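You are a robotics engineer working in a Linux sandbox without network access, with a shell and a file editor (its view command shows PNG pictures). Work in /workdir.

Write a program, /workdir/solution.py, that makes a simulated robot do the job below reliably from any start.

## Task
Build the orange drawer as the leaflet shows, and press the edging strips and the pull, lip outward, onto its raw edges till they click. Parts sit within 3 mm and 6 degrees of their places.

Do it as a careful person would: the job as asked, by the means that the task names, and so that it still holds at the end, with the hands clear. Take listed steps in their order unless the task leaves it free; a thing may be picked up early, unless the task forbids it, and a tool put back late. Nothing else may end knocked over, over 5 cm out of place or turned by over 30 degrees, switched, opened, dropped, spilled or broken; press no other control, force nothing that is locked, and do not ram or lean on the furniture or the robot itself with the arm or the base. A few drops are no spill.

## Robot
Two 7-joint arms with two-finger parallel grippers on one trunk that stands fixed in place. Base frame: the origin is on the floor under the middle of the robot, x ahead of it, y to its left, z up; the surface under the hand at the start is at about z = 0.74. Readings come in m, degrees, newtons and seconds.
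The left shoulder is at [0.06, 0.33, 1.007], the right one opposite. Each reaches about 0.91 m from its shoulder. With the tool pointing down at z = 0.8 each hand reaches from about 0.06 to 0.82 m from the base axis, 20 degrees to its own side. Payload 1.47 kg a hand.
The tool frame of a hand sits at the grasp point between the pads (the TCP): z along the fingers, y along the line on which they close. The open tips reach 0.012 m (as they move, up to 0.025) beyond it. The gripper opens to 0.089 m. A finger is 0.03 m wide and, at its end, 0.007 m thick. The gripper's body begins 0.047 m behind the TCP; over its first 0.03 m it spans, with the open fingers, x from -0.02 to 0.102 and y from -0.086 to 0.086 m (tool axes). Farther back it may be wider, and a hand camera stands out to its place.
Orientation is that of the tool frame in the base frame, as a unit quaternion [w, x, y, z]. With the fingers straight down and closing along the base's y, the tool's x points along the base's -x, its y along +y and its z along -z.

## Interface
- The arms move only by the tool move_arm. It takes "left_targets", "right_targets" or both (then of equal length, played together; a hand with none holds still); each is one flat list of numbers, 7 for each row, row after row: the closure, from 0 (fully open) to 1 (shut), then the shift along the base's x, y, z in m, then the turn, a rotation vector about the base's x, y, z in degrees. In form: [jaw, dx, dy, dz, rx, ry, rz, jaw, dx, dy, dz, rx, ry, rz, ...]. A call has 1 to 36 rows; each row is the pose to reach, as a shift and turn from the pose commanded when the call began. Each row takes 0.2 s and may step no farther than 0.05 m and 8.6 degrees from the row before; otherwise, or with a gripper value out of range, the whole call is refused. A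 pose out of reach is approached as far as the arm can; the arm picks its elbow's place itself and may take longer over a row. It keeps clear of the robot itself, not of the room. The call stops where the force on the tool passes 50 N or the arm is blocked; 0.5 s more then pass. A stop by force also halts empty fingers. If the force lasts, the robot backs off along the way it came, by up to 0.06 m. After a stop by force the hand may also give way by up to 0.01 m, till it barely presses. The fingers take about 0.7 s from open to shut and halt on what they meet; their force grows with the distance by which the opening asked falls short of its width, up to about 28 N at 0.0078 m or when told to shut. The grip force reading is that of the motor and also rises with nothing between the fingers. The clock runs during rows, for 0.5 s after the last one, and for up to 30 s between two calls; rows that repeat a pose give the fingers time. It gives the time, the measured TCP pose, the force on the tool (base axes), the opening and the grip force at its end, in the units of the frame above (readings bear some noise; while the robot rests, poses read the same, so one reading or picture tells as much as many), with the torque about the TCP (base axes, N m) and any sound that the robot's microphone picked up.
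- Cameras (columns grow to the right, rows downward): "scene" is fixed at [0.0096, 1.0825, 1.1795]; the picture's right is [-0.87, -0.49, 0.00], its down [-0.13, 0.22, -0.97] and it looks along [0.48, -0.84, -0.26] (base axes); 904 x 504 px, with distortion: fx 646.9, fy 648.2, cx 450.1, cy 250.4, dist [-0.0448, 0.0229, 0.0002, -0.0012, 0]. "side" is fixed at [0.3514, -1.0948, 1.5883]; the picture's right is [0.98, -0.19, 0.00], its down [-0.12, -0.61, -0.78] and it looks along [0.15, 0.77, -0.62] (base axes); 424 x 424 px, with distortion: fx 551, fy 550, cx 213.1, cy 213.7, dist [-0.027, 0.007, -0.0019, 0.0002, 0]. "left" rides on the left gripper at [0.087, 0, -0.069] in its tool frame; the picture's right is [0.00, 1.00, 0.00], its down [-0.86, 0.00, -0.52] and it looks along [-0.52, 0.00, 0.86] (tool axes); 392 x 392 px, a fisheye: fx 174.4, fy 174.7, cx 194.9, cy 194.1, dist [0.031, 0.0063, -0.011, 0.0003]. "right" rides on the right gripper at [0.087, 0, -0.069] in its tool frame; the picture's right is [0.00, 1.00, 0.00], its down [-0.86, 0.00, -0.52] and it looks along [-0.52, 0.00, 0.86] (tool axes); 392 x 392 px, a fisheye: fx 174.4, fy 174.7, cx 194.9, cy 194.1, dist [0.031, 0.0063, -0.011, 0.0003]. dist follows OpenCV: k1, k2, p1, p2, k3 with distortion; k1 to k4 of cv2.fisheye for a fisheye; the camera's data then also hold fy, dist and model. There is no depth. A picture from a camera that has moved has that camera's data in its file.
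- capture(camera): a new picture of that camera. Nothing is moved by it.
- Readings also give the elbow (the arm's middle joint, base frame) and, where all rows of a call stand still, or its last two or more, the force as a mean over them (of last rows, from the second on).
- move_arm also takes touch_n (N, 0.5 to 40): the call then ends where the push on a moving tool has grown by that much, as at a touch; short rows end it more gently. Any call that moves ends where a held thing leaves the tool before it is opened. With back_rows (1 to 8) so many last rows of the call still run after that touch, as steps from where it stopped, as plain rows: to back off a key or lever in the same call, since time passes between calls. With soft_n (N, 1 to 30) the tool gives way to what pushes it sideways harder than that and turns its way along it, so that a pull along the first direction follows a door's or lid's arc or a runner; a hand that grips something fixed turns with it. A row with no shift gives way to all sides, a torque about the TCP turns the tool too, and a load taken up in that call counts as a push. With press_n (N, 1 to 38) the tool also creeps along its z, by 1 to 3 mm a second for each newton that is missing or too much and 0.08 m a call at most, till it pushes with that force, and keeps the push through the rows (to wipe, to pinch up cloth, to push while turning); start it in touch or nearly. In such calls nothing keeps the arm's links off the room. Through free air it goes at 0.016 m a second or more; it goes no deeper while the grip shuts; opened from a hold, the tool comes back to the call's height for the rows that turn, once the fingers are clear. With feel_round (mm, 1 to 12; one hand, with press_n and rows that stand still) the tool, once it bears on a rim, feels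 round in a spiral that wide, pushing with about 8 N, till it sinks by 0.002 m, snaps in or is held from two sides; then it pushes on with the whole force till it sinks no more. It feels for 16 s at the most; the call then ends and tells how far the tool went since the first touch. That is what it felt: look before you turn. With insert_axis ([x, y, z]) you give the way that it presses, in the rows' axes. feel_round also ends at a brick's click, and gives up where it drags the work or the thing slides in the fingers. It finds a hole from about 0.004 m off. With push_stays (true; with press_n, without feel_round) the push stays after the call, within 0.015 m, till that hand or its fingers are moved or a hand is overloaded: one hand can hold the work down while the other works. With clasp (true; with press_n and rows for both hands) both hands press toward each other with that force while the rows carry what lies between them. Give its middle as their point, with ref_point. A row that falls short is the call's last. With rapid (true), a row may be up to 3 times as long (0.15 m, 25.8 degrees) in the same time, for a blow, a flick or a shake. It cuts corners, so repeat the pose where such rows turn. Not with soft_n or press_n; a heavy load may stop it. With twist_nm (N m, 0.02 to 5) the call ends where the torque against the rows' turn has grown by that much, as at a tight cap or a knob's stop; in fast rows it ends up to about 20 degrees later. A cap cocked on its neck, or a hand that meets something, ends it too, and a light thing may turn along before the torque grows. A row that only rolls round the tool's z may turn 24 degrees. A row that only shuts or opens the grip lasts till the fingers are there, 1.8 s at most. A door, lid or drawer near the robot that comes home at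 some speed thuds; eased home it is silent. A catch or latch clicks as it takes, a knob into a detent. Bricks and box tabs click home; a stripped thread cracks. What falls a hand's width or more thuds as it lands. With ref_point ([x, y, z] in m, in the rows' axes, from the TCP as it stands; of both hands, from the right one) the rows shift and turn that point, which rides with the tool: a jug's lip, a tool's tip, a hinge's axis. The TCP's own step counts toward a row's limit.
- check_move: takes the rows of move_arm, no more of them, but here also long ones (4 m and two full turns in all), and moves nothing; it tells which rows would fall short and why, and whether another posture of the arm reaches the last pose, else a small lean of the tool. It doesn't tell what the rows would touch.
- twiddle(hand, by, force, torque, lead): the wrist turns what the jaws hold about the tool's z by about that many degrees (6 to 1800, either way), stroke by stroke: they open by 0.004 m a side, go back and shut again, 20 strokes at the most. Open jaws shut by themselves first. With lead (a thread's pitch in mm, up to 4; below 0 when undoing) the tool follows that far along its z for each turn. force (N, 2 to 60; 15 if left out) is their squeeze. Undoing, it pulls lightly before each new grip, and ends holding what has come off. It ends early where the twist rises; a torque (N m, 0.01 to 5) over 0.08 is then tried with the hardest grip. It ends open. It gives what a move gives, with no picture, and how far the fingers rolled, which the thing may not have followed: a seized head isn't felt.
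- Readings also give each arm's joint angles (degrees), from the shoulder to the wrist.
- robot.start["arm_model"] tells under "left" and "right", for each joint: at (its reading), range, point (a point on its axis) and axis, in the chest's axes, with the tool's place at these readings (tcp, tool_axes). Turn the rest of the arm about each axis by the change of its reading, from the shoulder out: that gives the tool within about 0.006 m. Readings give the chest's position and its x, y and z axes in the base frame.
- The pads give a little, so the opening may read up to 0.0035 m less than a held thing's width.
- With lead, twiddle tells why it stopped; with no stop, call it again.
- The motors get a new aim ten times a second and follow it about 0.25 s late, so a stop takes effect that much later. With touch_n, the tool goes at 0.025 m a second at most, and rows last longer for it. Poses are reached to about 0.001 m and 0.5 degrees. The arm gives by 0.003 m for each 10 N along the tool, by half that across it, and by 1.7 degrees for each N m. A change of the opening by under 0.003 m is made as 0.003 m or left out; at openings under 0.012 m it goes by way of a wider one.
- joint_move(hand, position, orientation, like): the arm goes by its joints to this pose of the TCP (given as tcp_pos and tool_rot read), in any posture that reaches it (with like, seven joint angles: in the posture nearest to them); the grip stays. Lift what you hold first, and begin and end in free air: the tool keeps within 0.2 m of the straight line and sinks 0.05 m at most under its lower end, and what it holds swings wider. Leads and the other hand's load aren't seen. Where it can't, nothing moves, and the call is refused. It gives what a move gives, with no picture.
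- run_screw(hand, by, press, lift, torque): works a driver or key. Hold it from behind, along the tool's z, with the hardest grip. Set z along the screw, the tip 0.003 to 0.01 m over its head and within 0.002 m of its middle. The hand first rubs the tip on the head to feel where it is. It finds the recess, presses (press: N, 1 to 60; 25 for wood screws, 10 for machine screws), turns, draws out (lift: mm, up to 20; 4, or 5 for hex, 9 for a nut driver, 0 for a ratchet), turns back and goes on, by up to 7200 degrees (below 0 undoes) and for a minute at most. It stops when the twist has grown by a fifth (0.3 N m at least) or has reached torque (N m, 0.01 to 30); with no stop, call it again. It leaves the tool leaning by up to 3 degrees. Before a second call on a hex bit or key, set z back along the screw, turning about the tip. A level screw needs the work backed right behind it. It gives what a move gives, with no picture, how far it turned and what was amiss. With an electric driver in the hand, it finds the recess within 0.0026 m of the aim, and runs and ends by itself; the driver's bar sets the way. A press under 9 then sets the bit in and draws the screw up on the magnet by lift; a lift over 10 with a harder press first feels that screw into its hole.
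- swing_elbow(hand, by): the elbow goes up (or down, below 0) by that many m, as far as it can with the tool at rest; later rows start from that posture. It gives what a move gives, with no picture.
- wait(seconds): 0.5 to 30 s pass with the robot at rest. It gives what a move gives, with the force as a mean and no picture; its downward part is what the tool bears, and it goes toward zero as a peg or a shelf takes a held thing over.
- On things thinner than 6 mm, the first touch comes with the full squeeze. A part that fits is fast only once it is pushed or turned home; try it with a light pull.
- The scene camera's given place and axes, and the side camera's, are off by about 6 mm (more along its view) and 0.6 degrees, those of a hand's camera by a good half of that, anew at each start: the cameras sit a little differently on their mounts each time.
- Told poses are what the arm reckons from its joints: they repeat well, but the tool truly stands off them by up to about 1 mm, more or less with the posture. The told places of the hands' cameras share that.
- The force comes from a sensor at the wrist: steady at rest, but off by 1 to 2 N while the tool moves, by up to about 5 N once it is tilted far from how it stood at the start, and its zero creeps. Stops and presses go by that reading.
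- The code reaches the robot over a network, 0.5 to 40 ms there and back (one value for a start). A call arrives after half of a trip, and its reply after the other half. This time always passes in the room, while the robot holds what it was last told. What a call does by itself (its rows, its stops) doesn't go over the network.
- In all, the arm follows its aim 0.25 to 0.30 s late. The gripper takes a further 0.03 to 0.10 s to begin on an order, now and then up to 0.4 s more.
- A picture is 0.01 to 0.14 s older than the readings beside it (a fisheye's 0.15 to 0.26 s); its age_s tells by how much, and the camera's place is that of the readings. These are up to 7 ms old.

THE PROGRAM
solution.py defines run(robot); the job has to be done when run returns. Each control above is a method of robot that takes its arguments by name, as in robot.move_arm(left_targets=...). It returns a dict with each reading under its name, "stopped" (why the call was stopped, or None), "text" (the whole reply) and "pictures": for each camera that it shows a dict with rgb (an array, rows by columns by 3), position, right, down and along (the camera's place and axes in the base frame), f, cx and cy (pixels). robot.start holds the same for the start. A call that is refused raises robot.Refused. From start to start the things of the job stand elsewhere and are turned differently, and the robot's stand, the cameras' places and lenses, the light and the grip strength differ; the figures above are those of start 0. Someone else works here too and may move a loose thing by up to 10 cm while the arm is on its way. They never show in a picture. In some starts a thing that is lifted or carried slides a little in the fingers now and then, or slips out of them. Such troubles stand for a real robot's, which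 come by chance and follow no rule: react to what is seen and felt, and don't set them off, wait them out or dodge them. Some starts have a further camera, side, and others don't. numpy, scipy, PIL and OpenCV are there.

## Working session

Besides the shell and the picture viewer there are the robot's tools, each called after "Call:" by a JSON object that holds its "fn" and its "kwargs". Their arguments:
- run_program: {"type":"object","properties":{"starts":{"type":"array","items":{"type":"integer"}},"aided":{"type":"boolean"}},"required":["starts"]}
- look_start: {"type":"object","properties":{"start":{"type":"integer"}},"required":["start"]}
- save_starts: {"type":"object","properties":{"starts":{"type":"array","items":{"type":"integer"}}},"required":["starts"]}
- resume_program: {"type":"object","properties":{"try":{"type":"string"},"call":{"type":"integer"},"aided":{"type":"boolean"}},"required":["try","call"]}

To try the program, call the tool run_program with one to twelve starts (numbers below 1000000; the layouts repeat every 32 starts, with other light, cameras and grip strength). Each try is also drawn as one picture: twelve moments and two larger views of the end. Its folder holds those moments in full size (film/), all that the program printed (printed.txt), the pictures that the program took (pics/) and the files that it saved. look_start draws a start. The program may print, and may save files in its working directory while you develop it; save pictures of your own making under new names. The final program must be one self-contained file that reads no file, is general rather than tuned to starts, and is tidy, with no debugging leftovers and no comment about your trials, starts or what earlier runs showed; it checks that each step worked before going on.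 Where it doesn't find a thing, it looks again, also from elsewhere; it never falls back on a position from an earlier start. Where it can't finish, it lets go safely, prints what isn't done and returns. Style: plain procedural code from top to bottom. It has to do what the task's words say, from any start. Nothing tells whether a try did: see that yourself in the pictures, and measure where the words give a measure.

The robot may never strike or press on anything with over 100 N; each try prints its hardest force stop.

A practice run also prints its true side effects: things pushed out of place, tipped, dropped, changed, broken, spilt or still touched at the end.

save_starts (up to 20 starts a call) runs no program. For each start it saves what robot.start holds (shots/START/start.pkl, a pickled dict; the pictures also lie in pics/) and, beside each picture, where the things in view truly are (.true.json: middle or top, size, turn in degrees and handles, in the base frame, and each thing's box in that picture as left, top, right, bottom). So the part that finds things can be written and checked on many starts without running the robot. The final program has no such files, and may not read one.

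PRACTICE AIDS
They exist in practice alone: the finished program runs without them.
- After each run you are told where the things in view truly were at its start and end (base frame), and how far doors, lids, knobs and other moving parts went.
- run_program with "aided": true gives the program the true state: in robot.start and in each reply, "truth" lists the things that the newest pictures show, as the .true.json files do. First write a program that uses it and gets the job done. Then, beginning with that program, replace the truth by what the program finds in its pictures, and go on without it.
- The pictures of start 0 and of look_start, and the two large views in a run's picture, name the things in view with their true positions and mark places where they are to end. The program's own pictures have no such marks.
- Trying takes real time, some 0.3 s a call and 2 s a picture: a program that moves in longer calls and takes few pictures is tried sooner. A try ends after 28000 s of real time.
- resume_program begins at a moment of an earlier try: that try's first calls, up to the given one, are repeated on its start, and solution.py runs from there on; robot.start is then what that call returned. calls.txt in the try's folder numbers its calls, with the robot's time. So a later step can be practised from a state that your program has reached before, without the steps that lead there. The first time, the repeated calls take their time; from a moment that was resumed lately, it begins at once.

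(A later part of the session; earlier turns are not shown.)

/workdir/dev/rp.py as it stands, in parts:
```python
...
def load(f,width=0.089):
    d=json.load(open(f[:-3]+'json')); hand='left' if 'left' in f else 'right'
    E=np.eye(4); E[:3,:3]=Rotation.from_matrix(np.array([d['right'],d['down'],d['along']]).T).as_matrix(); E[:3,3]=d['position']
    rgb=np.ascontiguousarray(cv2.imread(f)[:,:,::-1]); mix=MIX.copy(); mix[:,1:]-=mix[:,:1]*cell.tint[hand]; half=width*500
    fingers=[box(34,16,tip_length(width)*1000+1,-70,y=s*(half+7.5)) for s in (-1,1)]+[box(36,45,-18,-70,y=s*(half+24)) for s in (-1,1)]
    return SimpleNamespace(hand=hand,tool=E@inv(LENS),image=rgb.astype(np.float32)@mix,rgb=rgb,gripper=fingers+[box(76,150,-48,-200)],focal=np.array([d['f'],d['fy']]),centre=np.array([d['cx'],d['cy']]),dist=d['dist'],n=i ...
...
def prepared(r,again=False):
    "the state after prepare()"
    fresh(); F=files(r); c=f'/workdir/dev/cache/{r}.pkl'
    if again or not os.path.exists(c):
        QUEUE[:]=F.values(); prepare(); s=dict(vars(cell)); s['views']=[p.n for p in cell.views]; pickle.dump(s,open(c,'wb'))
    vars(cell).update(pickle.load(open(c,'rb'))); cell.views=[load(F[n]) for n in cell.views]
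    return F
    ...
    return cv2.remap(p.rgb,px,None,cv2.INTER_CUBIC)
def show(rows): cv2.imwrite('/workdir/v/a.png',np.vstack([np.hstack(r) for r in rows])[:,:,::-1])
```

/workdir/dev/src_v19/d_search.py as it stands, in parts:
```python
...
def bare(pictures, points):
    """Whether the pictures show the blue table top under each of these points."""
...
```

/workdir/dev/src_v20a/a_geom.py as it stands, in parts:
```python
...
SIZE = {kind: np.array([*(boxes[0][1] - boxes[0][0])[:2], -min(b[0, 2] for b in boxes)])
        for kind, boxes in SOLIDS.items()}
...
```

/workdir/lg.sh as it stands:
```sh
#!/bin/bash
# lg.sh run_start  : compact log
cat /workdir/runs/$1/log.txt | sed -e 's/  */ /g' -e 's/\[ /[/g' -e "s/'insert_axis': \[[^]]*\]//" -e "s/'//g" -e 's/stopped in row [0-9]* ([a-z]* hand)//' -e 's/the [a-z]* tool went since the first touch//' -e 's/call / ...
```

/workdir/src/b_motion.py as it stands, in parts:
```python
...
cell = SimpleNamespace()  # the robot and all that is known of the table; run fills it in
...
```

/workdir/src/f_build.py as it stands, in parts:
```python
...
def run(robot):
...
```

Call:
{"fn": "run_program", "kwargs": {"starts": [124,125,126,127,128,129,130,131,132,133,134,135]}}

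```text
start 124: the program ran to its end; ended at 1144 s after 609 calls; force stops 0; side effects: none; picture: runs/024_start124/film.png
truly, at the start (base frame, m): drawer bottom middle [0.622, -0.006, 0.753], turned 92.0 degrees; orange drawer front middle [0.767, 0.418, 0.769], turned -27.0 degrees; long drawer back middle [0.779, -0.045, 0.765], turned -69.0 degrees; slotted drawer side middle [0.652, 0.188, 0.765], turned -101.0 degrees; slotted drawer side middle [0.547, 0.171, 0.765], turned -160.0 degrees; long divider middle [0.749, -0.265, 0.765], turned -90.0 degrees; long divider middle [0.788, -0.265, 0.765], turned -90.0 degrees; short divider middle [0.632, -0.265, 0.765], turned -90.0 degrees; short divider middle [0.671, -0.265, 0.765], turned -90.0 degrees; short divider middle [0.71, -0.265, 0.765], turned -90.0 degrees; short edging strip middle [0.464, -0.254, 0.747], turned 96.0 degrees; short edging strip middle [0.554, -0.265, 0.761], turned -90.0 degrees; long edging strip middle [0.593, -0.265, 0.761], turned -90.0 degrees; edge pull strip middle [0.508, 0.414, 0.757], turned -89.0 degrees
truly, at the end (base frame, m): drawer bottom middle [0.58, -0.009, 0.753], turned 93.0 degrees; orange drawer front middle [0.659, -0.004, 0.785], turned -87.0 degrees; long drawer back middle [0.502, -0.013, 0.781], turned -87.0 degrees; slotted drawer side middle [0.574, 0.089, 0.781], turned -177.0 degrees; slotted drawer side middle [0.585, -0.107, 0.781], turned 3.0 degrees; long divider middle [0.556, -0.01, 0.775], turned -87.0 degrees; long divider middle [0.603, -0.008, 0.775], turned -87.0 degrees; short divider middle [0.58, -0.009, 0.775], turned -177.0 degrees; short divider middle [0.583, -0.054, 0.775], turned -177.0 degrees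; short divider middle [0.577, 0.037, 0.775], turned -177.0 degrees; short edging strip middle [0.574, 0.089, 0.808], turned 3.0 degrees; short edging strip middle [0.585, -0.107, 0.808], turned -177.0 degrees; long edging strip middle [0.502, -0.013, 0.808], turned -87.0 degrees; edge pull strip middle [0.665, -0.004, 0.816], turned 93.0 degrees
Trouble: the pull slipped out of the fingers
The drawer is built.

start 125: the program ran to its end; ended at 1010 s after 550 calls; force stops 0; side effects: none; picture: runs/024_start125/film.png
truly, at the start (base frame, m): drawer bottom middle [0.551, -0.013, 0.753], turned 152.0 degrees; orange drawer front middle [0.68, 0.265, 0.775], turned -90.0 degrees; long drawer back middle [0.625, 0.265, 0.771], turned -90.0 degrees; slotted drawer side middle [0.57, 0.265, 0.771], turned -90.0 degrees; slotted drawer side middle [0.807, 0.222, 0.765], turned -19.0 degrees; long divider middle [0.699, -0.315, 0.765], turned -90.0 degrees; long divider middle [0.738, -0.315, 0.765], turned -90.0 degrees; short divider middle [0.582, -0.315, 0.765], turned -90.0 degrees; short divider middle [0.621, -0.317, 0.765], turned -90.0 degrees; short divider middle [0.66, -0.315, 0.765], turned -90.0 degrees; short edging strip middle [0.429, -0.245, 0.748], turned 79.0 degrees; short edging strip middle [0.504, -0.315, 0.761], turned -90.0 degrees; long edging strip middle [0.543, -0.315, 0.761], turned -90.0 degrees; edge pull strip middle [0.459, 0.265, 0.761], turned -90.0 degrees
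truly, at the end (base frame, m): drawer bottom middle [0.552, -0.013, 0.753], turned 152.0 degrees; orange drawer front middle [0.589, 0.057, 0.785], turned -28.0 degrees; long drawer back middle [0.515, -0.081, 0.781], turned -28.0 degrees; slotted drawer side middle [0.638, -0.06, 0.781], turned 62.0 degrees; slotted drawer side middle [0.466, 0.034, 0.781], turned -118.0 degrees; long divider middle [0.541, -0.033, 0.775], turned 152.0 degrees; long divider middle [0.563, 0.008, 0.775], turned 152.0 degrees; short divider middle [0.552, -0.013, 0.775], turned -118.0 degrees; short divider middle [0.592, -0.034, 0.775], turned -119.0 degrees; short divider middle [0.512, 0.009, 0.775], turned -118.0 degrees; short edging strip middle [0.638, -0.06, 0.808], turned -118.0 degrees; short edging strip middle [0.466, 0.034, 0.808], turned -119.0 degrees; long edging strip middle [0.515, -0.081, 0.808], turned 152.0 degrees; edge pull strip middle [0.593, 0.062, 0.816], turned 152.0 degrees
The drawer is built.

start 126: the program ran to its end; ended at 990 s after 565 calls; force stops 0; side effects: none; picture: runs/024_start126/film.png
truly, at the start (base frame, m): drawer bottom middle [0.675, 0.005, 0.753], turned 177.0 degrees; orange drawer front middle [0.734, 0.37, 0.769], turned -95.0 degrees; long drawer back middle [0.65, 0.168, 0.765], turned -23.0 degrees; slotted drawer side middle [0.57, 0.365, 0.771], turned -90.0 degrees; slotted drawer side middle [0.465, 0.151, 0.765], turned 22.0 degrees; long divider middle [0.699, -0.215, 0.765], turned -90.0 degrees; long divider middle [0.738, -0.215, 0.765], turned -90.0 degrees; short divider middle [0.582, -0.215, 0.765], turned -90.0 degrees; short divider middle [0.621, -0.215, 0.765], turned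 -90.0 degrees; short divider middle [0.66, -0.215, 0.765], turned -90.0 degrees; short edging strip middle [0.465, -0.215, 0.761], turned -90.0 degrees; short edging strip middle [0.453, 0.018, 0.747], turned -136.0 degrees; long edging strip middle [0.543, -0.215, 0.761], turned -90.0 degrees; edge pull strip middle [0.459, 0.365, 0.761], turned -90.0 degrees
truly, at the end (base frame, m): drawer bottom middle [0.574, 0.005, 0.753], turned 176.0 degrees; orange drawer front middle [0.579, 0.084, 0.785], turned 176.0 degrees; long drawer back middle [0.568, -0.073, 0.781], turned -4.0 degrees; slotted drawer side middle [0.476, 0.012, 0.781], turned -94.0 degrees; slotted drawer side middle [0.672, -0.002, 0.781], turned 86.0 degrees; long divider middle [0.572, -0.018, 0.775], turned 176.0 degrees; long divider middle [0.576, 0.028, 0.775], turned 176.0 degrees; short divider middle [0.574, 0.005, 0.775], turned -94.0 degrees; short divider middle [0.62, 0.002, 0.775], turned -94.0 degrees; short divider middle [0.528, 0.008, 0.775], turned -94.0 degrees; short edging strip middle [0.476, 0.012, 0.808], turned -94.0 degrees; short edging strip middle [0.672, -0.002, 0.808], turned -94.0 degrees; long edging strip middle [0.568, -0.073, 0.808], turned 176.0 degrees; edge pull strip middle [0.58, 0.09, 0.816], turned 176.0 degrees
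The drawer is built.

start 127: the program ran to its end; ended at 1333 s after 574 calls; force stops 0; side effects: none; picture: runs/024_start127/film.png
truly, at the start (base frame, m): drawer bottom middle [0.672, 0.086, 0.753], turned -86.0 degrees; orange drawer front middle [0.839, 0.219, 0.769], turned 95.0 degrees; long drawer back middle [0.675, 0.365, 0.771], turned -90.0 degrees; slotted drawer side middle [0.62, 0.365, 0.771], turned -90.0 degrees; slotted drawer side middle [0.875, 0.422, 0.765], turned 90.0 degrees; long divider middle [0.749, -0.215, 0.765], turned -90.0 degrees; long divider middle [0.788, -0.215, 0.765], turned -90.0 degrees; short divider middle [0.632, -0.215, 0.765], turned -90.0 degrees; short divider middle [0.671, -0.215, 0.765], turned -90.0 degrees; short divider middle [0.71, -0.215, 0.765], turned -90.0 degrees; short edging strip middle [0.515, -0.215, 0.761], turned -90.0 degrees; short edging strip middle [0.51, -0.067, 0.747], turned -56.0 degrees; long edging strip middle [0.593, -0.215, 0.761], turned -90.0 degrees; edge pull strip middle [0.509, 0.365, 0.761], turned -90.0 degrees
truly, at the end (base frame, m): drawer bottom middle [0.534, 0.084, 0.753], turned -85.0 degrees; orange drawer front middle [0.911, 0.205, 0.749], turned 80.0 degrees; long drawer back middle [0.612, 0.091, 0.781], turned 95.0 degrees; slotted drawer side middle [0.526, 0.182, 0.781], turned -175.0 degrees; slotted drawer side middle [0.542, -0.014, 0.781], turned 5.0 degrees; long divider middle [0.749, -0.215, 0.765], turned -90.0 degrees; long divider middle [0.788, -0.215, 0.765], turned -90.0 degrees; short divider middle [0.632, -0.215, 0.765], turned -90.0 degrees; short divider middle [0.671, -0.215, 0.765], turned -90.0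 degrees; short divider middle [0.71, -0.215, 0.765], turned -90.0 degrees; short edging strip middle [0.515, -0.215, 0.761], turned -90.0 degrees; short edging strip middle [0.501, -0.392, 0.747], turned -90.0 degrees; long edging strip middle [0.593, -0.215, 0.761], turned -90.0 degrees; edge pull strip middle [0.509, 0.365, 0.761], turned -90.0 degrees
Trouble: the front slipped out of the fingers
Trouble: the fingers did not get round the front
Trouble: the fingers did not get round the front
Trouble: the fingers did not get round the front
Trouble: the front had to be drawn out of a tight place
Trouble: the fingers did not get round the front
Trouble: the fingers did not get round the front
Trouble: the fingers did not get round the front
Trouble: the fingers did not get round the front
Not done: front, long divider, long divider, short divider, short divider, short divider, long strip, short strip, short strip, pull

start 128: the program ran to its end; ended at 1031 s after 583 calls; force stops 0; side effects: none; picture: runs/024_start128/film.png
truly, at the start (base frame, m): drawer bottom middle [0.646, -0.079, 0.753], turned 9.0 degrees; orange drawer front middle [0.793, 0.227, 0.769], turned -87.0 degrees; long drawer back middle [0.735, 0.193, 0.765], turned -91.0 degrees; slotted drawer side middle [0.493, 0.072, 0.765], turned -5.0 degrees; slotted drawer side middle [0.515, 0.265, 0.771], turned -90.0 degrees; long divider middle [0.699, -0.315, 0.765], turned -90.0 degrees; long divider middle [0.738, -0.315, 0.765], turned -90.0 degrees; short divider middle [0.582, -0.315, 0.765], turned -90.0 degrees; short divider middle [0.621, -0.315, 0.765], turned -90.0 degrees; short divider middle [0.66, -0.315, 0.765], turned -90.0 degrees; short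 edging strip middle [0.438, -0.382, 0.746], turned 114.0 degrees; short edging strip middle [0.504, -0.315, 0.761], turned -90.0 degrees; long edging strip middle [0.543, -0.315, 0.761], turned -90.0 degrees; edge pull strip middle [0.459, 0.265, 0.761], turned -90.0 degrees
truly, at the end (base frame, m): drawer bottom middle [0.528, -0.075, 0.753], turned 11.0 degrees; orange drawer front middle [0.543, -0.153, 0.785], turned 11.0 degrees; long drawer back middle [0.514, 0.001, 0.781], turned 11.0 degrees; slotted drawer side middle [0.432, -0.094, 0.781], turned -79.0 degrees; slotted drawer side middle [0.625, -0.057, 0.781], turned 101.0 degrees; long divider middle [0.523, -0.052, 0.775], turned -169.0 degrees; long divider middle [0.532, -0.098, 0.775], turned -169.0 degrees; short divider middle [0.528, -0.075, 0.775], turned -79.0 degrees; short divider middle [0.483, -0.084, 0.775], turned -79.0 degrees; short divider middle [0.573, -0.067, 0.775], turned -79.0 degrees; short edging strip middle [0.625, -0.057, 0.808], turned -79.0 degrees; short edging strip middle [0.432, -0.094, 0.808], turned 101.0 degrees; long edging strip middle [0.514, 0.001, 0.808], turned -169.0 degrees; edge pull strip middle [0.544, -0.159, 0.816], turned 11.0 degrees
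The drawer is built.

start 129: the program ran to its end; ended at 988 s after 545 calls; force stops 0; side effects: none; picture: runs/024_start129/film.png
truly, at the start (base frame, m): drawer bottom middle [0.526, 0.096, 0.753], turned 82.0 degrees; orange drawer front middle [0.676, 0.366, 0.769], turned -94.0 degrees; long drawer back middle [0.575, 0.365, 0.771], turned -90.0 degrees; slotted drawer side middle [0.52, 0.365, 0.771], turned -90.0 degrees; slotted drawer side middle [0.669, 0.113, 0.765], turned -85.0 degrees; long divider middle [0.649, -0.215, 0.765], turned -90.0 degrees; long divider middle [0.688, -0.215, 0.765], turned -90.0 degrees; short divider middle [0.532, -0.227, 0.765], turned -89.0 degrees; short divider middle [0.571, -0.215, 0.765], turned -90.0 degrees; short divider middle [0.61, -0.215, 0.765], turned -90.0 degrees; short edging strip middle [0.415, -0.215, 0.761], turned -90.0 degrees; short edging strip middle [0.355, -0.273, 0.747], turned -87.0 degrees; long edging strip middle [0.493, -0.215, 0.761], turned -90.0 degrees; edge pull strip middle [0.409, 0.365, 0.761], turned -90.0 degrees; leaflet middle [0.865, -0.053, 0.873], turned -92.0 degrees
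truly, at the end (base frame, m): drawer bottom middle [0.505, 0.095, 0.753], turned 82.0 degrees; orange drawer front middle [0.583, 0.083, 0.785], turned 82.0 degrees; long drawer back middle [0.428, 0.106, 0.781], turned 82.0 degrees; slotted drawer side middle [0.519, 0.192, 0.781], turned 172.0 degrees; slotted drawer side middle [0.491, -0.002, 0.781], turned -8.0 degrees; long divider middle [0.482, 0.098, 0.775], turned -98.0 degrees; long divider middle [0.528, 0.091, 0.775], turned -98.0 degrees; short divider middle [0.498, 0.049, 0.775], turned 172.0 degrees; short divider middle [0.505, 0.095, 0.775], turned 172.0 degrees; short divider middle [0.512, 0.14, 0.775], turned 172.0 degrees; short edging strip middle [0.491, -0.002, 0.808], turned 172.0 degrees; short edging strip middle [0.519, 0.192, 0.808], turned 172.0 degrees; long edging strip middle [0.428, 0.106, 0.808], turned -98.0 degrees; edge pull strip middle [0.59, 0.082, 0.816], turned 82.0 degrees
The drawer is built.

start 130: the program ran to its end; ended at 1152 s after 616 calls; force stops 0; side effects: none; picture: runs/024_start130/film.png
truly, at the start (base frame, m): drawer bottom middle [0.498, 0.056, 0.753], turned -180.0 degrees; orange drawer front middle [0.63, 0.415, 0.775], turned -90.0 degrees; long drawer back middle [0.728, 0.129, 0.765], turned 81.0 degrees; slotted drawer side middle [0.52, 0.415, 0.771], turned -90.0 degrees; slotted drawer side middle [0.543, 0.223, 0.765], turned 147.0 degrees; long divider middle [0.649, -0.165, 0.765], turned -90.0 degrees; long divider middle [0.688, -0.165, 0.765], turned -90.0 degrees; short divider middle [0.532, -0.165, 0.765], turned -90.0 degrees; short divider middle [0.571, -0.165, 0.765], turned -90.0 degrees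; short divider middle [0.61, -0.165, 0.765], turned -90.0 degrees; short edging strip middle [0.415, -0.165, 0.761], turned -90.0 degrees; short edging strip middle [0.454, -0.165, 0.761], turned -90.0 degrees; long edging strip middle [0.474, -0.071, 0.747], turned 180.0 degrees; edge pull strip middle [0.409, 0.415, 0.761], turned -90.0 degrees
truly, at the end (base frame, m): drawer bottom middle [0.499, 0.056, 0.753], turned -179.0 degrees; orange drawer front middle [0.498, 0.135, 0.785], turned -179.0 degrees; long drawer back middle [0.5, -0.022, 0.781], turned -179.0 degrees; slotted drawer side middle [0.401, 0.054, 0.781], turned -89.0 degrees; slotted drawer side middle [0.597, 0.057, 0.781], turned 91.0 degrees; long divider middle [0.499, 0.032, 0.775], turned -179.0 degrees; long divider middle [0.499, 0.079, 0.775], turned -179.0 degrees; short divider middle [0.499, 0.056, 0.775], turned -89.0 degrees; short divider middle [0.545, 0.057, 0.775], turned -89.0 degrees; short divider middle [0.453, 0.055, 0.775], turned -89.0 degrees; short edging strip middle [0.401, 0.054, 0.808], turned -89.0 degrees; short edging strip middle [0.597, 0.057, 0.808], turned -89.0 degrees; long edging strip middle [0.5, -0.022, 0.808], turned -179.0 degrees; edge pull strip middle [0.498, 0.141, 0.816], turned -179.0 degrees
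Trouble: the long strip slipped out of the fingers
The drawer is built.

start 131: the program ran to its end; ended at 969 s after 538 calls; force stops 0; side effects: none; picture: runs/024_start131/film.png
truly, at the start (base frame, m): drawer bottom middle [0.646, -0.009, 0.753], turned -138.0 degrees; orange drawer front middle [0.73, 0.265, 0.775], turned -90.0 degrees; long drawer back middle [0.675, 0.257, 0.771], turned -90.0 degrees; slotted drawer side middle [0.62, 0.265, 0.771], turned -90.0 degrees; slotted drawer side middle [0.565, 0.265, 0.771], turned -90.0 degrees; long divider middle [0.749, -0.315, 0.765], turned -90.0 degrees; long divider middle [0.788, -0.315, 0.765], turned -90.0 degrees; short divider middle [0.632, -0.315, 0.765], turned -90.0 degrees; short divider middle [0.671, -0.315, 0.765], turned -90.0 degrees; short divider middle [0.71, -0.315, 0.765], turned -90.0 degrees; short edging strip middle [0.449, -0.352, 0.747], turned -90.0 degrees; short edging strip middle [0.554, -0.315, 0.761], turned -90.0 degrees; long edging strip middle [0.593, -0.315, 0.761], turned -90.0 degrees; edge pull strip middle [0.509, 0.265, 0.761], turned -90.0 degrees
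truly, at the end (base frame, m): drawer bottom middle [0.565, -0.008, 0.753], turned -141.0 degrees; orange drawer front middle [0.515, 0.053, 0.785], turned 39.0 degrees; long drawer back middle [0.614, -0.069, 0.781], turned 39.0 degrees; slotted drawer side middle [0.489, -0.07, 0.781], turned -51.0 degrees; slotted drawer side middle [0.641, 0.053, 0.781], turned 129.0 degrees; long divider middle [0.58, -0.027, 0.775], turned -141.0 degrees; long divider middle [0.55, 0.01, 0.775], turned -141.0 degrees; short divider middle [0.565, -0.008, 0.775], turned 129.0 degrees; short divider middle [0.601, 0.021, 0.775], turned 129.0 degrees; short divider middle [0.529, -0.038, 0.775], turned 129.0 degrees; short edging strip middle [0.489, -0.07, 0.808], turned -51.0 degrees; short edging strip middle [0.641, 0.053, 0.808], turned 129.0 degrees; long edging strip middle [0.614, -0.069, 0.808], turned -141.0 degrees; edge pull strip middle [0.511, 0.058, 0.816], turned -141.0 degrees
The drawer is built.

start 132: the program ran to its end; ended at 1924 s after 888 calls; force stops 0; side effects: none; picture: runs/024_start132/film.png
truly, at the start (base frame, m): drawer bottom middle [0.533, -0.101, 0.753], turned -99.0 degrees; orange drawer front middle [0.63, 0.215, 0.775], turned -90.0 degrees; long drawer back middle [0.575, 0.215, 0.771], turned -90.0 degrees; slotted drawer side middle [0.375, 0.308, 0.765], turned -101.0 degrees; slotted drawer side middle [0.681, -0.024, 0.765], turned 97.0 degrees; long divider middle [0.649, -0.365, 0.765], turned -90.0 degrees; long divider middle [0.688, -0.365, 0.765], turned -90.0 degrees; short divider middle [0.532, -0.365, 0.765], turned -90.0 degrees; short divider middle [0.571, -0.365, 0.765], turned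 -90.0 degrees; short divider middle [0.61, -0.365, 0.765], turned -90.0 degrees; short edging strip middle [0.415, -0.365, 0.761], turned -90.0 degrees; short edging strip middle [0.365, -0.331, 0.747], turned 103.0 degrees; long edging strip middle [0.493, -0.365, 0.761], turned -90.0 degrees; edge pull strip middle [0.375, 0.072, 0.746], turned -90.0 degrees; leaflet middle [0.83, 0.033, 0.873], turned -95.0 degrees
truly, at the end (base frame, m): drawer bottom middle [0.535, -0.101, 0.753], turned -98.0 degrees; orange drawer front middle [0.457, -0.09, 0.785], turned -98.0 degrees; long drawer back middle [0.612, -0.112, 0.781], turned -98.0 degrees; slotted drawer side middle [0.521, -0.198, 0.781], turned -8.0 degrees; slotted drawer side middle [0.549, -0.004, 0.781], turned 172.0 degrees; long divider middle [0.558, -0.104, 0.775], turned 82.0 degrees; long divider middle [0.512, -0.097, 0.775], turned 82.0 degrees; short divider middle [0.535, -0.101, 0.775], turned -8.0 degrees; short divider middle [0.541, -0.055, 0.775], turned -8.0 degrees; short divider middle [0.529, -0.146, 0.775], turned -8.0 degrees; short edging strip middle [0.521, -0.198, 0.808], turned -8.0 degrees; short edging strip middle [0.549, -0.004, 0.808], turned 172.0 degrees; long edging strip middle [0.612, -0.112, 0.808], turned 82.0 degrees; edge pull strip middle [0.45, -0.089, 0.816], turned -98.0 degrees
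Trouble: the side slipped out of the fingers
Trouble: the fingers did not get round the side
Trouble: the fingers did not get round the side
Trouble: the side had to be drawn out of a tight place
Trouble: the fingers did not get round the side
Trouble: the fingers did not get round the side
Trouble: the side had to be drawn out of a tight place
The drawer is built.

start 133: the program ran to its end; ended at 1165 s after 629 calls; force stops 0; side effects: none; picture: runs/024_start133/film.png
truly, at the start (base frame, m): drawer bottom middle [0.649, 0.074, 0.753], turned -44.0 degrees; orange drawer front middle [0.68, 0.365, 0.775], turned -90.0 degrees; long drawer back middle [0.625, 0.365, 0.771], turned -90.0 degrees; slotted drawer side middle [0.57, 0.365, 0.771], turned -90.0 degrees; slotted drawer side middle [0.878, 0.364, 0.765], turned 103.0 degrees; long divider middle [0.699, -0.215, 0.765], turned -90.0 degrees; long divider middle [0.738, -0.215, 0.765], turned -90.0 degrees; short divider middle [0.582, -0.215, 0.765], turned -90.0 degrees; short divider middle [0.621, -0.215, 0.765], turned -90.0 degrees; short divider middle [0.66, -0.215, 0.765], turned -90.0 degrees; short edging strip middle [0.437, -0.016, 0.747], turned 59.0 degrees; short edging strip middle [0.471, -0.217, 0.753], turned -177.0 degrees; long edging strip middle [0.787, -0.252, 0.747], turned -90.0 degrees; edge pull strip middle [0.52, 0.436, 0.759], turned 90.0 degrees
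truly, at the end (base frame, m): drawer bottom middle [0.523, 0.075, 0.753], turned -39.0 degrees; orange drawer front middle [0.473, 0.014, 0.785], turned 141.0 degrees; long drawer back middle [0.572, 0.136, 0.781], turned 141.0 degrees; slotted drawer side middle [0.447, 0.137, 0.781], turned -129.0 degrees; slotted drawer side middle [0.599, 0.014, 0.781], turned 51.0 degrees; long divider middle [0.538, 0.094, 0.775], turned 141.0 degrees; long divider middle [0.508, 0.057, 0.775], turned 141.0 degrees; short divider middle [0.523, 0.075, 0.775], turned -129.0 degrees; short divider middle [0.487, 0.104, 0.775], turned -129.0 degrees; short divider middle [0.559, 0.046, 0.775], turned -129.0 degrees; short edging strip middle [0.447, 0.137, 0.808], turned 51.0 degrees; short edging strip middle [0.599, 0.014, 0.808], turned -129.0 degrees; long edging strip middle [0.572, 0.136, 0.808], turned 141.0 degrees; edge pull strip middle [0.469, 0.009, 0.816], turned -39.0 degrees
Trouble: the second hand did not get hold of the short strip
The drawer is built.

start 134: the program ran to its end; ended at 1032 s after 574 calls; force stops 0; side effects: none; picture: runs/024_start134/film.png
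truly, at the start (base frame, m): drawer bottom middle [0.603, -0.051, 0.753], turned 169.0 degrees; orange drawer front middle [0.63, 0.315, 0.775], turned -90.0 degrees; long drawer back middle [0.48, 0.195, 0.765], turned 3.0 degrees; slotted drawer side middle [0.776, 0.263, 0.765], turned 40.0 degrees; slotted drawer side middle [0.465, 0.315, 0.771], turned -90.0 degrees; long divider middle [0.649, -0.265, 0.765], turned -90.0 degrees; long divider middle [0.688, -0.265, 0.765], turned -90.0 degrees; short divider middle [0.532, -0.265, 0.765], turned -90.0 degrees; short divider middle [0.571, -0.265, 0.765], turned -90.0 degrees; short divider middle [0.61, -0.265, 0.765], turned -90.0 degrees; short edging strip middle [0.42, -0.08, 0.747], turned -112.0 degrees; short edging strip middle [0.454, -0.265, 0.761], turned -90.0 degrees; long edging strip middle [0.363, -0.331, 0.747], turned 98.0 degrees; edge pull strip middle [0.512, 0.384, 0.76], turned -89.0 degrees
truly, at the end (base frame, m): drawer bottom middle [0.529, -0.049, 0.753], turned 170.0 degrees; orange drawer front middle [0.544, 0.029, 0.785], turned -10.0 degrees; long drawer back middle [0.516, -0.126, 0.781], turned -11.0 degrees; slotted drawer side middle [0.433, -0.031, 0.781], turned -100.0 degrees; slotted drawer side middle [0.626, -0.067, 0.781], turned 80.0 degrees; long divider middle [0.525, -0.072, 0.775], turned 170.0 degrees; long divider middle [0.534, -0.026, 0.775], turned 169.0 degrees; short divider middle [0.53, -0.049, 0.775], turned -101.0 degrees; short divider middle [0.575, -0.057, 0.775], turned -101.0 degrees; short divider middle [0.485, -0.041, 0.775], turned -101.0 degrees; short edging strip middle [0.626, -0.067, 0.808], turned -100.0 degrees; short edging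 strip middle [0.433, -0.031, 0.808], turned -100.0 degrees; long edging strip middle [0.516, -0.126, 0.808], turned 170.0 degrees; edge pull strip middle [0.545, 0.035, 0.816], turned 170.0 degrees
The drawer is built.

start 135: the program ran to its end; ended at 1011 s after 570 calls; force stops 0; side effects: none; picture: runs/024_start135/film.png
truly, at the start (base frame, m): drawer bottom middle [0.498, 0.011, 0.753], turned -6.0 degrees; orange drawer front middle [0.681, 0.242, 0.769], turned -82.0 degrees; long drawer back middle [0.525, 0.265, 0.771], turned -90.0 degrees; slotted drawer side middle [0.47, 0.265, 0.771], turned -90.0 degrees; slotted drawer side middle [0.415, 0.265, 0.771], turned -90.0 degrees; long divider middle [0.599, -0.315, 0.765], turned -90.0 degrees; long divider middle [0.638, -0.315, 0.765], turned -90.0 degrees; short divider middle [0.482, -0.315, 0.765], turned -90.0 degrees; short divider middle [0.521, -0.315, 0.765], turned -90.0 degrees; short divider middle [0.56, -0.315, 0.765], turned -90.0 degrees; short edging strip middle [0.322, -0.349, 0.748], turned -95.0 degrees; short edging strip middle [0.404, -0.315, 0.761], turned -90.0 degrees; long edging strip middle [0.443, -0.315, 0.761], turned -90.0 degrees; edge pull strip middle [0.333, 0.261, 0.752], turned 98.0 degrees; leaflet middle [0.817, -0.118, 0.873], turned -84.0 degrees
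truly, at the end (base frame, m): drawer bottom middle [0.498, 0.01, 0.753], turned -5.0 degrees; orange drawer front middle [0.49, -0.069, 0.785], turned -5.0 degrees; long drawer back middle [0.505, 0.088, 0.781], turned -5.0 degrees; slotted drawer side middle [0.4, 0.02, 0.781], turned -96.0 degrees; slotted drawer side middle [0.596, 0.001, 0.781], turned 84.0 degrees; long divider middle [0.5, 0.034, 0.775], turned 174.0 degrees; long divider middle [0.496, -0.013, 0.775], turned 174.0 degrees; short divider middle [0.452, 0.015, 0.775], turned -95.0 degrees; short divider middle [0.498, 0.01, 0.775], turned -95.0 degrees; short divider middle [0.544, 0.006, 0.775], turned -95.0 degrees; short edging strip middle [0.596, 0.001, 0.808], turned 85.0 degrees; short edging strip middle [0.4, 0.02, 0.808], turned -96.0 degrees; long edging strip middle [0.505, 0.088, 0.808], turned 175.0 degrees; edge pull strip middle [0.49, -0.075, 0.816], turned -5.0 degrees
The drawer is built.
```

```bash
cd /workdir; ./lg.sh 024_start127 | sed -n '/pick left front/,$p' | grep -v -e ' drawer ' -e conviction -e examined| sed 's/np.float64//; s/array//g' | cut -c1-190 | head -70
```

```text
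[193 p53] pick left front roll 0 along 12.0 cost 1.14 room 107.95
[195 p54] checked 0.89 0.88 [-1.14 0.73 0.77 0.01 0.01 -0.19]
[196 p54] left {touch_n: 8} [836.9 207.8 835. ] [0.1, -0.8, 0.2] [0.12, 0.03, 0.05] 43.2 
[197 p55] checked 0.85 0.8 [0.54 1.47 -0.85 0.12 0.15 -0.56]
[198 p55] left {touch_n: 6} [837. 206.4 795.7] [0.3, -0.7, 0.5] [0.07, 0.08, 0.02] 43.2 
[199 p55] gripped 18.0 of 18.0 [0. 0. 2.6] [0.06, -0.09, 0.0]
[201 p55] left {} [760.4 207.5 894.5] [0.5, 0.1, -0.1] [-0.01, 0.1, 0.0] 0.0 : the held thing left the tool; the commanded pose is now the measured one
[201 p55] TROUBLE the front slipped out of the fingers
[219 p63] stray front 0 114/73/80(867,218,750 r89 m31)
[239 p73] pick left front roll -90 along 75.0 cost 5.8 room 24.95
[242 p74] checked 0.88 0.86 [-0.65 -2.09 1.93 0.01 0.24 -0.02]
[243 p74] left {touch_n: 8} [867.4 291.3 808.9] [0.1, -0.1, 0.6] [0.01, 0.05, 0.0] 82.1 
[244 p75] checked 0.89 0.87 [-0.74 1.48 -1.57 -0.01 -0.03 -0.06]
[245 p75] left {touch_n: 6} [867.8 290.9 777.2] [0.1, -0.3, 0.5] [0.04, 0.04, 0.02] 82.1 
[246 p75] left {} [868.9 290.9 780.9] [-0.1, -0.3, 1.5] [0.01, 0.03, 0.01] 0.0 : the held thing left the tool; the commanded pose is now the measured one
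[246 p75] gripped 0.0 of 58.0 [-0.1 -0.3 1.5] [0.01, 0.03, 0.01]
[248 p75] TROUBLE the fingers did not get round the front
[266 p83] stray front 4 107/68/79(897,213,750 r90 m29)
[287 p93] pick left front roll -90 along 75.0 cost 8.54 room 1000.0
[287 p93] slide ((5.5597857189965385), ([897.29, 212.68, 758.48]), ([-59.43, 8.25, 0. ]))
[290 p94] checked 0.81 0.67 [-0.53 0.35 -0.59 -0.01 -0.1 -0. ]
[291 p94] left {touch_n: 8} [901.4 287.4 812.4] [0.0, -0.5, 0.2] [0.06, 0.01, 0.06] 84.7 
[292 p95] checked 0.75 0.78 [-0.86 -1.14 0.64 -0.01 0.09 -0.13]
[293 p95] left {touch_n: 6} [899.8 287.5 780.9] [-0.1, -0.3, 0.0] [0.02, -0.01, 0.03] 84.7 
[294 p95] gripped 22.3 of 58.0 [-28.9 0.7 6.3] [-0.12, 0.47, -0.32]
[296 p95] TROUBLE the fingers did not get round the front
[314 p103] stray front 3 119/79/80(911,208,751 r90 m38)
[334 p113] pick left front roll -90 along 75.0 cost 8.69 room 1000.0
[334 p113] slide ((7.237212073562162), ([910.92, 207.7 , 757.15]), ([-59.16, 10.01, 0. ]))
[336 p114] checked 0.7 0.6 [0.21 -0.04 0.31 0. 0.02 -0.03]
[337 p114] left {touch_n: 8} [917.5 281.7 811.9] [-0.1, -0.1, 0.7] [0.01, 0.07, 0.02] 84.7 
[338 p115] checked 0.82 0.77 [-0.48 -1.22 1.19 -0.03 0.09 0.03]
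[339 p115] left {touch_n: 6} [915.1 281.2 797.9] [0.3, -0.4, 0.4] [0.04, 0.08, 0.04] 84.7 left hand out of reach, approached as far as the arm can: row 5 (row 5: the arm is stretched; short 
[341 p115] TROUBLE the fingers did not get round the front
[359 p123] stray front 2 127/85/85(911,208,750 r89 m42)
[379 p133] pick left front roll -90 along -75.0 cost 12.93 room 1000.0
[379 p133] slide ((7.34349957814492), ([912.04, 206.4 , 756.67]), ([-59.15, 10.05, 0. ]))
[382 p133] left {touch_n: 6} [896.9 208.3 804. ] [0.1, -0.2, 0.2] [0.02, 0.02, 0.03] 0.0 
[383 p133] left {touch_n: 4} [897.3 208.6 781.5] [-0.1, -0.3, 1.3] [0.02, 0.02, 0.05] 0.0 : TOUCH
[384 p133] left {press_n: 6, } [838. 218.7 781.2] [1.8, -0.4, 4.0] [-0.01, -0.04, 0.09] 0.0 
[385 p133] TROUBLE the front had to be drawn out of a tight place
[403 p141] stray front 3 112/76/72(857,217,751 r-90 m9)
[423 p151] pick left front roll -90 along -75.0 cost 5.01 room 1000.0
[425 p152] checked 0.9 0.9 [-0.12 -1.32 0.45 -0. -0.02 -0.08]
[426 p152] left {touch_n: 8} [833.2 145.4 796.5] [0.0, -0.3, 0.4] [0.03, 0.01, 0.03] 77.7 
[427 p153] checked 0.89 0.87 [0.18 -0.4 -0.46 0.01 0.02 -0.03]
[428 p153] left {touch_n: 6} [832.9 145.3 773.8] [0.1, -0.7, 0.2] [0.08, 0.03, 0.04] 77.7 
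[429 p153] left {} [834.2 144. 780.4] [0.2, -0.4, 0.9] [-0.01, 0.01, 0.02] 0.0 : the held thing left the tool; the commanded pose is now the measured one
[429 p153] gripped 0.0 of 58.0 [0.2 -0.4 0.9] [-0.01, 0.01, 0.02]
[431 p153] TROUBLE the fingers did not get round the front
[449 p161] stray front 5 123/81/85(888,211,750 r89 m26)
[469 p171] pick left front roll -90 along 75.0 cost 8.67 room 1000.0
[469 p171] slide ((6.90846747122921), ([887.69, 212.17, 757.62]), ([-22.11, 20.28, 0. ]))
[470 p171] SHORT left [-159.0, -76.0, 124.7, 38.3, 60.2, 47.8, 65.5] [-0. 0.57 0.27 -0.04 0.08 0.12]
[473 p171] UNWIND left [3.7, 19.9, -0.7, 72.6, 0.1, 87.6, 81.6] [-0.13 0.35 -0.1 0.18 0.15 -0.04]
[475 p172] checked 0.78 0.59 [-2.89 -0.64 0.03 -0.02 -0.17 0.06]
[476 p172] left {touch_n: 8} [896.8 281.6 812.8] [0.7, -0.2, 0.1] [0.01, 0.09, 0.03] 84.7 
[477 p173] checked 0.73 0.72 [0.87 -0.33 1.25 -0.02 0.26 -0.02]
[478 p173] left {touch_n: 6} [897.3 281.9 780.6] [-0.2, -0.4, 0.1] [0.04, -0.01, 0.04] 84.7 
[479 p173] gripped 17.1 of 58.0 [-25.7 1.8 7.2] [-0.14, 0.5, 0.15]
[481 p173] TROUBLE the fingers did not get round the front
[499 p181] stray front 4 115/75/80(912,207,750 r90 m37)
[519 p191] pick left front roll -90 along -75.0 cost 12.93 room 1000.0
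[519 p191] slide ((15.432789962662065), ([912.16, 206.11, 756.7 ]), ([-59.25, 9.44, 0. ]))
[521 p192] checked 0.88 0.87 [-0.3 0.76 0.73 -0.01 0.02 -0.12]
[522 p192] left {touch_n: 8} [894.5 133.4 811.3] [0.3, 0.0, 0.6] [0.0, 0.09, 0.01] 84.7 
[523 p193] checked 0.87 0.87 [-1.33 0.03 1.79 0.02 0.15 -0.19]
[524 p193] left {touch_n: 6} [892.7 133.9 797.6] [0.1, -0.4, 0.5] [0.04, 0.05, 0.05] 84.7 left hand out of reach, approached as far as the arm can: row 5 (row 5: the arm is stretched; short 
[526 p193] TROUBLE the fingers did not get round the front
[544 p201] stray front 4 114/77/74(912,208,750 r89 m38)
```

```bash
cd /workdir && ./lg.sh 024_start132 | sed -n '/side slipped/,/PRESSED side/p' | grep -v -e ' drawer ' -e conviction -e examined -e 'touch_n: 8' | sed 's/np.float64//; s/array//g' | cut -c1-170 | head -52
```

```text
[106 p33] TROUBLE the side slipped out of the fingers
[123 p41] stray side 3 110/75/70(697,-28,749 r-90 m12)
[144 p51] pick left side roll -90 along 54.5 cost -0.97 room 18.92
[147 p52] checked 0.87 0.79 [-0.51 1.44 -0.65 0.01 0.22 0.17]
[149 p53] checked 0.85 0.81 [0.57 1.34 -1.04 0.02 0.26 0.18]
[150 p53] left {touch_n: 6} [695.6 27. 773. ] [-0.1, 0.4, 0.4] [-0.07, 0.03, -0.01] 66.1 : TOUCH
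[152 p53] TROUBLE the fingers did not get round the side
[169 p61] stray side 0 114/77/72(697,-29,747 r-89 m5)
[181 p66] SHORT left [164.7, -41.0, -118.0, 101.1, -40.4, 63.3, -29.7] [-0.21 -0.26 0.2 0.08 0.08 -0.28]
[184 p66] UNWIND left [34.4, 19.6, 0.4, 73.1, -0.1, 87.2, -55.8] [-0.24 -0.08 -0.2 0.08 0.08 0.21]
[194 p71] pick left side roll -90 along 66.5 cost 5.22 room 36.51
[197 p72] checked 0.83 0.76 [-0.82 2.21 -0.29 0.02 0.06 -0.01]
[199 p73] checked 0.83 0.76 [0.64 -0.25 -1.03 0.08 0.21 0.03]
[200 p73] left {touch_n: 6} [700.5 39.9 780.6] [-0.7, 0.7, 0.2] [-0.09, -0.09, 0.0] 66.7 : TOUCH
[202 p73] TROUBLE the fingers did not get round the side
[219 p81] stray side 4 97/68/59(695,-29,751 r-89 m7)
[240 p91] pick left side roll -90 along 35.0 cost 9.65 room 8.35
[240 p91] slide ((-0.20398179121727167), ([695.21, -27.63, 758.41]), ([15.2 , 25.86, 0. ]))
[243 p91] left {touch_n: 6} [694.1 -27.6 811.2] [-0.6, 0.7, 0.1] [-0.09, -0.09, -0.01] 0.0 
[244 p91] left {touch_n: 4} [694.5 -27.8 779.9] [-0.1, 0.7, 0.7] [-0.1, -0.04, -0.02] 0.0 : TOUCH
[245 p91] left {press_n: 6, } [707.6 -3.2 779.5] [-0.9, -1.9, 5.6] [-0.1, -0.05, -0.01] 0.0 
[246 p91] TROUBLE the side had to be drawn out of a tight place
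[263 p99] stray side 4 107/73/70(709,-6,748 r-90 m2)
[275 p104] SHORT left [161.5, -37.6, -120.6, 103.2, -36.8, 61.1, -40.3] [0.6 -0.65 0.1 0.01 0.16 -0.09]
[278 p104] UNWIND left [29.7, 19.7, 1.5, 73.0, -0.5, 87.3, -63.9] [0.35 0.04 0.5 0. 0. -0.09]
[288 p109] pick left side roll -90 along 54.5 cost -1.05 room 27.54
[291 p110] checked 0.84 0.83 [-0.14 0.92 0.57 -0.03 -0.11 -0.27]
[293 p111] checked 0.82 0.77 [-0.54 0.89 -0.26 -0.05 0. -0.2 ]
[294 p111] left {touch_n: 6} [711.2 47.7 789.9] [-1.1, 1.0, 0.1] [-0.16, -0.13, -0.02] 66.1 : TOUCH
[296 p111] TROUBLE the fingers did not get round the side
[313 p119] stray side 4 101/70/64(708,-8,749 r-94 m0)
[334 p129] pick left side roll -90 along 66.5 cost 3.15 room 15.37
[337 p130] checked 0.82 0.74 [0.9 1.71 0.29 -0. -0.06 -0.06]
[339 p131] checked 0.84 0.7 [0.91 1.8 -0.18 0.02 -0.07 -0.01]
[340 p131] left {touch_n: 6} [713. 60.7 789. ] [-1.2, 1.1, 1.3] [-0.14, -0.13, 0.0] 65.5 : TOUCH
[342 p131] TROUBLE the fingers did not get round the side
[359 p139] stray side 3 93/65/57(708,-7,750 r-89 m4)
[371 p144] SHORT left [163.1, -35.7, -123.3, 103.7, -34.4, 59.7, -41.9] [-0.13 -0.7 0.8 0.08 0.08 0.1 ]
[374 p144] UNWIND left [30.3, 20.1, 0.7, 72.3, -0.4, 87.8, -64.1] [0.11 -0.34 -0.3 -0.09 -0.24 0.1 ]
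[384 p149] pick left side roll -90 along 35.0 cost 7.87 room 27.76
[384 p149] slide ((-0.07768952011760755), ([705.64, -5.65, 755.44]), ([-24.55, 17.25, 0. ]))
[387 p149] left {touch_n: 6} [704.8 -4.2 807.5] [-0.4, 1.0, -0.6] [-0.14, -0.08, -0.02] 0.0 
[388 p149] left {touch_n: 4} [704.6 -4.8 780.1] [-0.8, 1.5, 1.1] [-0.16, -0.06, -0.01] 0.0 : TOUCH
[389 p149] left {press_n: 6, } [680.6 11.1 779.9] [1.0, 0.2, 4.2] [-0.19, -0.14, -0.04] 0.0 
[390 p149] TROUBLE the side had to be drawn out of a tight place
[407 p157] stray side 0 108/74/66(684,8,748 r-89 m2)
[428 p167] pick left side roll -90 along 54.5 cost -1.12 room 11.64
[431 p168] checked 0.86 0.75 [-0.43 1.49 0.73 -0.02 -0.22 -0.33]
[433 p169] checked 0.86 0.81 [0.01 0.62 -0.2 -0.02 -0.12 -0.31]
[434 p169] left {touch_n: 6} [687.4 64.3 764.4] [-0.5, 1.5, -0.2] [-0.22, -0.09, -0.01] 66.1 
[435 p169] gripped 49.9 of 50.0 [-0.7 1.1 -0.1] [-0.24, -0.14, -0.01]
[436 p169] hand over left side [-90. 0. 54.5 25. ] to 0 0
```

```bash
cd /workdir/dev && cat > v6.py <<'EOF'
"v6.py SIZE COLS run:index ... (log's p numbers) -> v/a.png"
import sys, glob, os, cv2, numpy as np
size, cols = int(sys.argv[1]), int(sys.argv[2]); ims=[]
for a in sys.argv[3:]:
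    if ':' in a: run,a=a.split(':')
    F=[f for f in sorted(glob.glob(f'/workdir/runs/{run.replace("_","_start")}/pics/*.png'),key=lambda f:int(os.path.basename(f).split('_')[0])) if '000_' not in os.path.basename(f)[:4]]
    im=cv2.resize(cv2.imread(F[int(a)])[:330],(size,size*330//392),interpolation=cv2.INTER_CUBIC); cv2.putText(im,run[4:]+' p'+a,(5,20),0,.6,(0,255,255),2); ims.append(im)
while len(ims)%cols: ims.append(np.zeros_like(ims[0]))
cv2.imwrite('/workdir/v/a.png',np.vstack([np.hstack(ims[i:i+cols]) for i in range(0,len(ims),cols)]))
EOF
python3 v6.py 500 3 024_127:73 75 153 024_132:51 53 111
```

```text
(no output)
```

View /workdir/v/a.png

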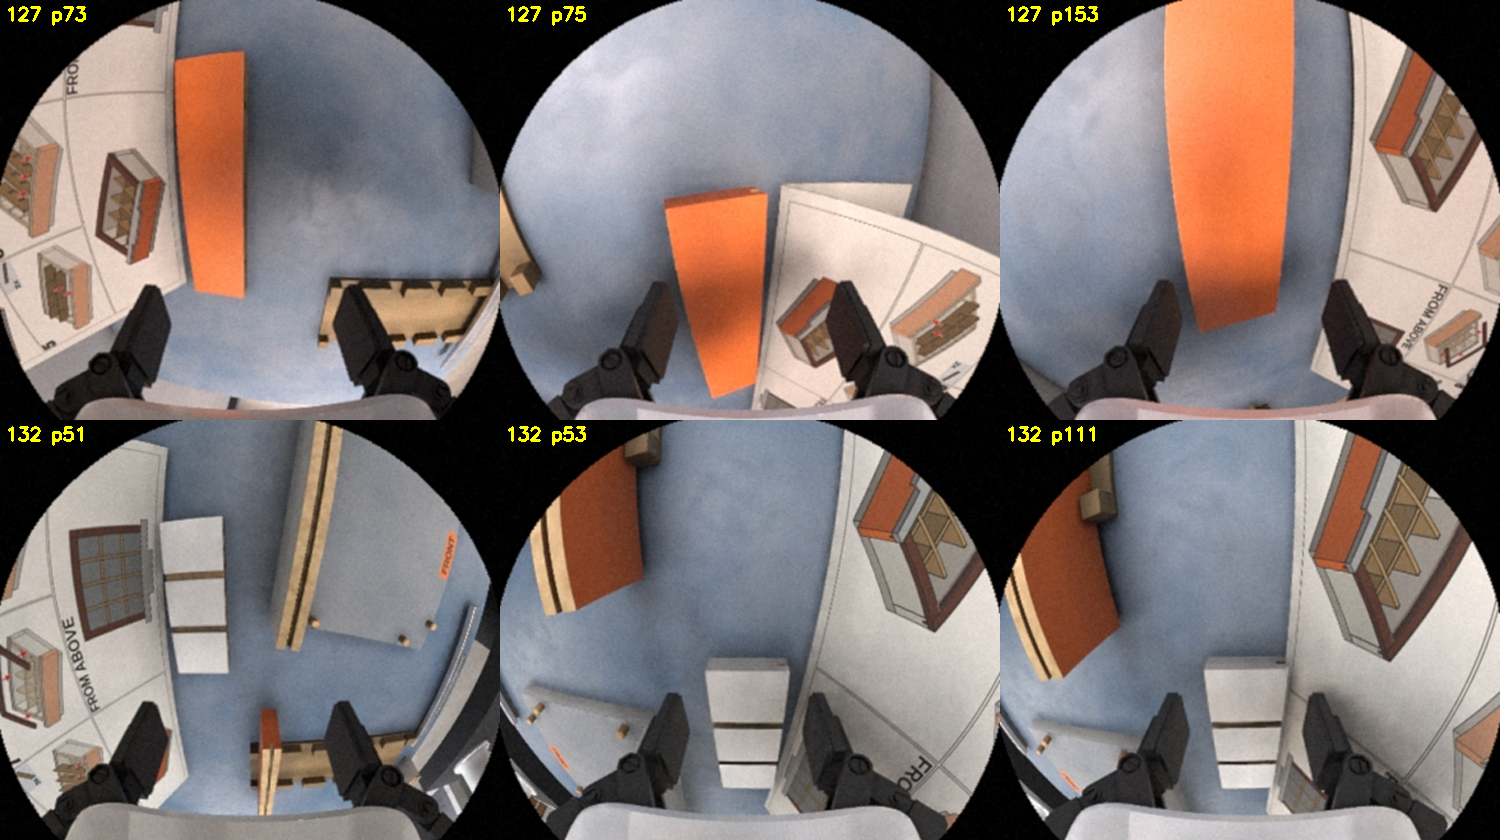

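```bash
cd /workdir && python3 - <<'EOF'
import json,glob
for d in sorted(glob.glob('shots/*'),key=lambda d:int(d.split('/')[1])):
    L=None;B=None
    for f in glob.glob(d+'/pics/*.true.json')+glob.glob(d+'/*.true.json'):
        j=json.load(open(f)); j=j if isinstance(j,list) else j.get('things',j)
        for t in j:
            if t['name']=='leaflet': L=t
            if t['name']=='drawer bottom': B=t
    if L: print(d[6:],L['centre'],L['size'],L['yaw'],L.get('tilt'),'| bottom',B and B['centre'][:2])
EOF
cd dev; python3 - <<'EOF'
exec(open('rp.py').read())
rows=[]
for r in ('020_114','020_118'):
    prepared(r); V=cell.views
    m=np.uint8(cell.bare[::-1]*255); m=cv2.resize(np.dstack([m]*3),(273,392),interpolation=cv2.INTER_AREA)
    rows.append([V[1].rgb,V[2].rgb,V[8].rgb,m])
show(rows)
EOF
```

```text
2 [0.9, 0.099, 0.873] [0.42, 0.193, 0.265] -86.0 0 | bottom [0.498, 0.056]
7 [0.817, -0.118, 0.873] [0.42, 0.193, 0.265] -84.0 0 | bottom [0.498, 0.011]
14 [0.822, -0.05, 0.873] [0.42, 0.193, 0.265] -79.0 0 | bottom [0.474, -0.039]
16 [0.784, 0.164, 0.873] [0.42, 0.193, 0.265] -95.0 0 | bottom [0.505, 0.058]
18 [0.754, 0.112, 0.873] [0.42, 0.193, 0.265] -96.0 0 | bottom [0.384, 0.097]
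21 [0.845, 0.03, 0.873] [0.42, 0.193, 0.265] -91.0 0 | bottom [0.623, 0.028]
27 [0.845, 0.116, 0.873] [0.42, 0.193, 0.265] -87.0 0 | bottom [0.557, 0.1]
```

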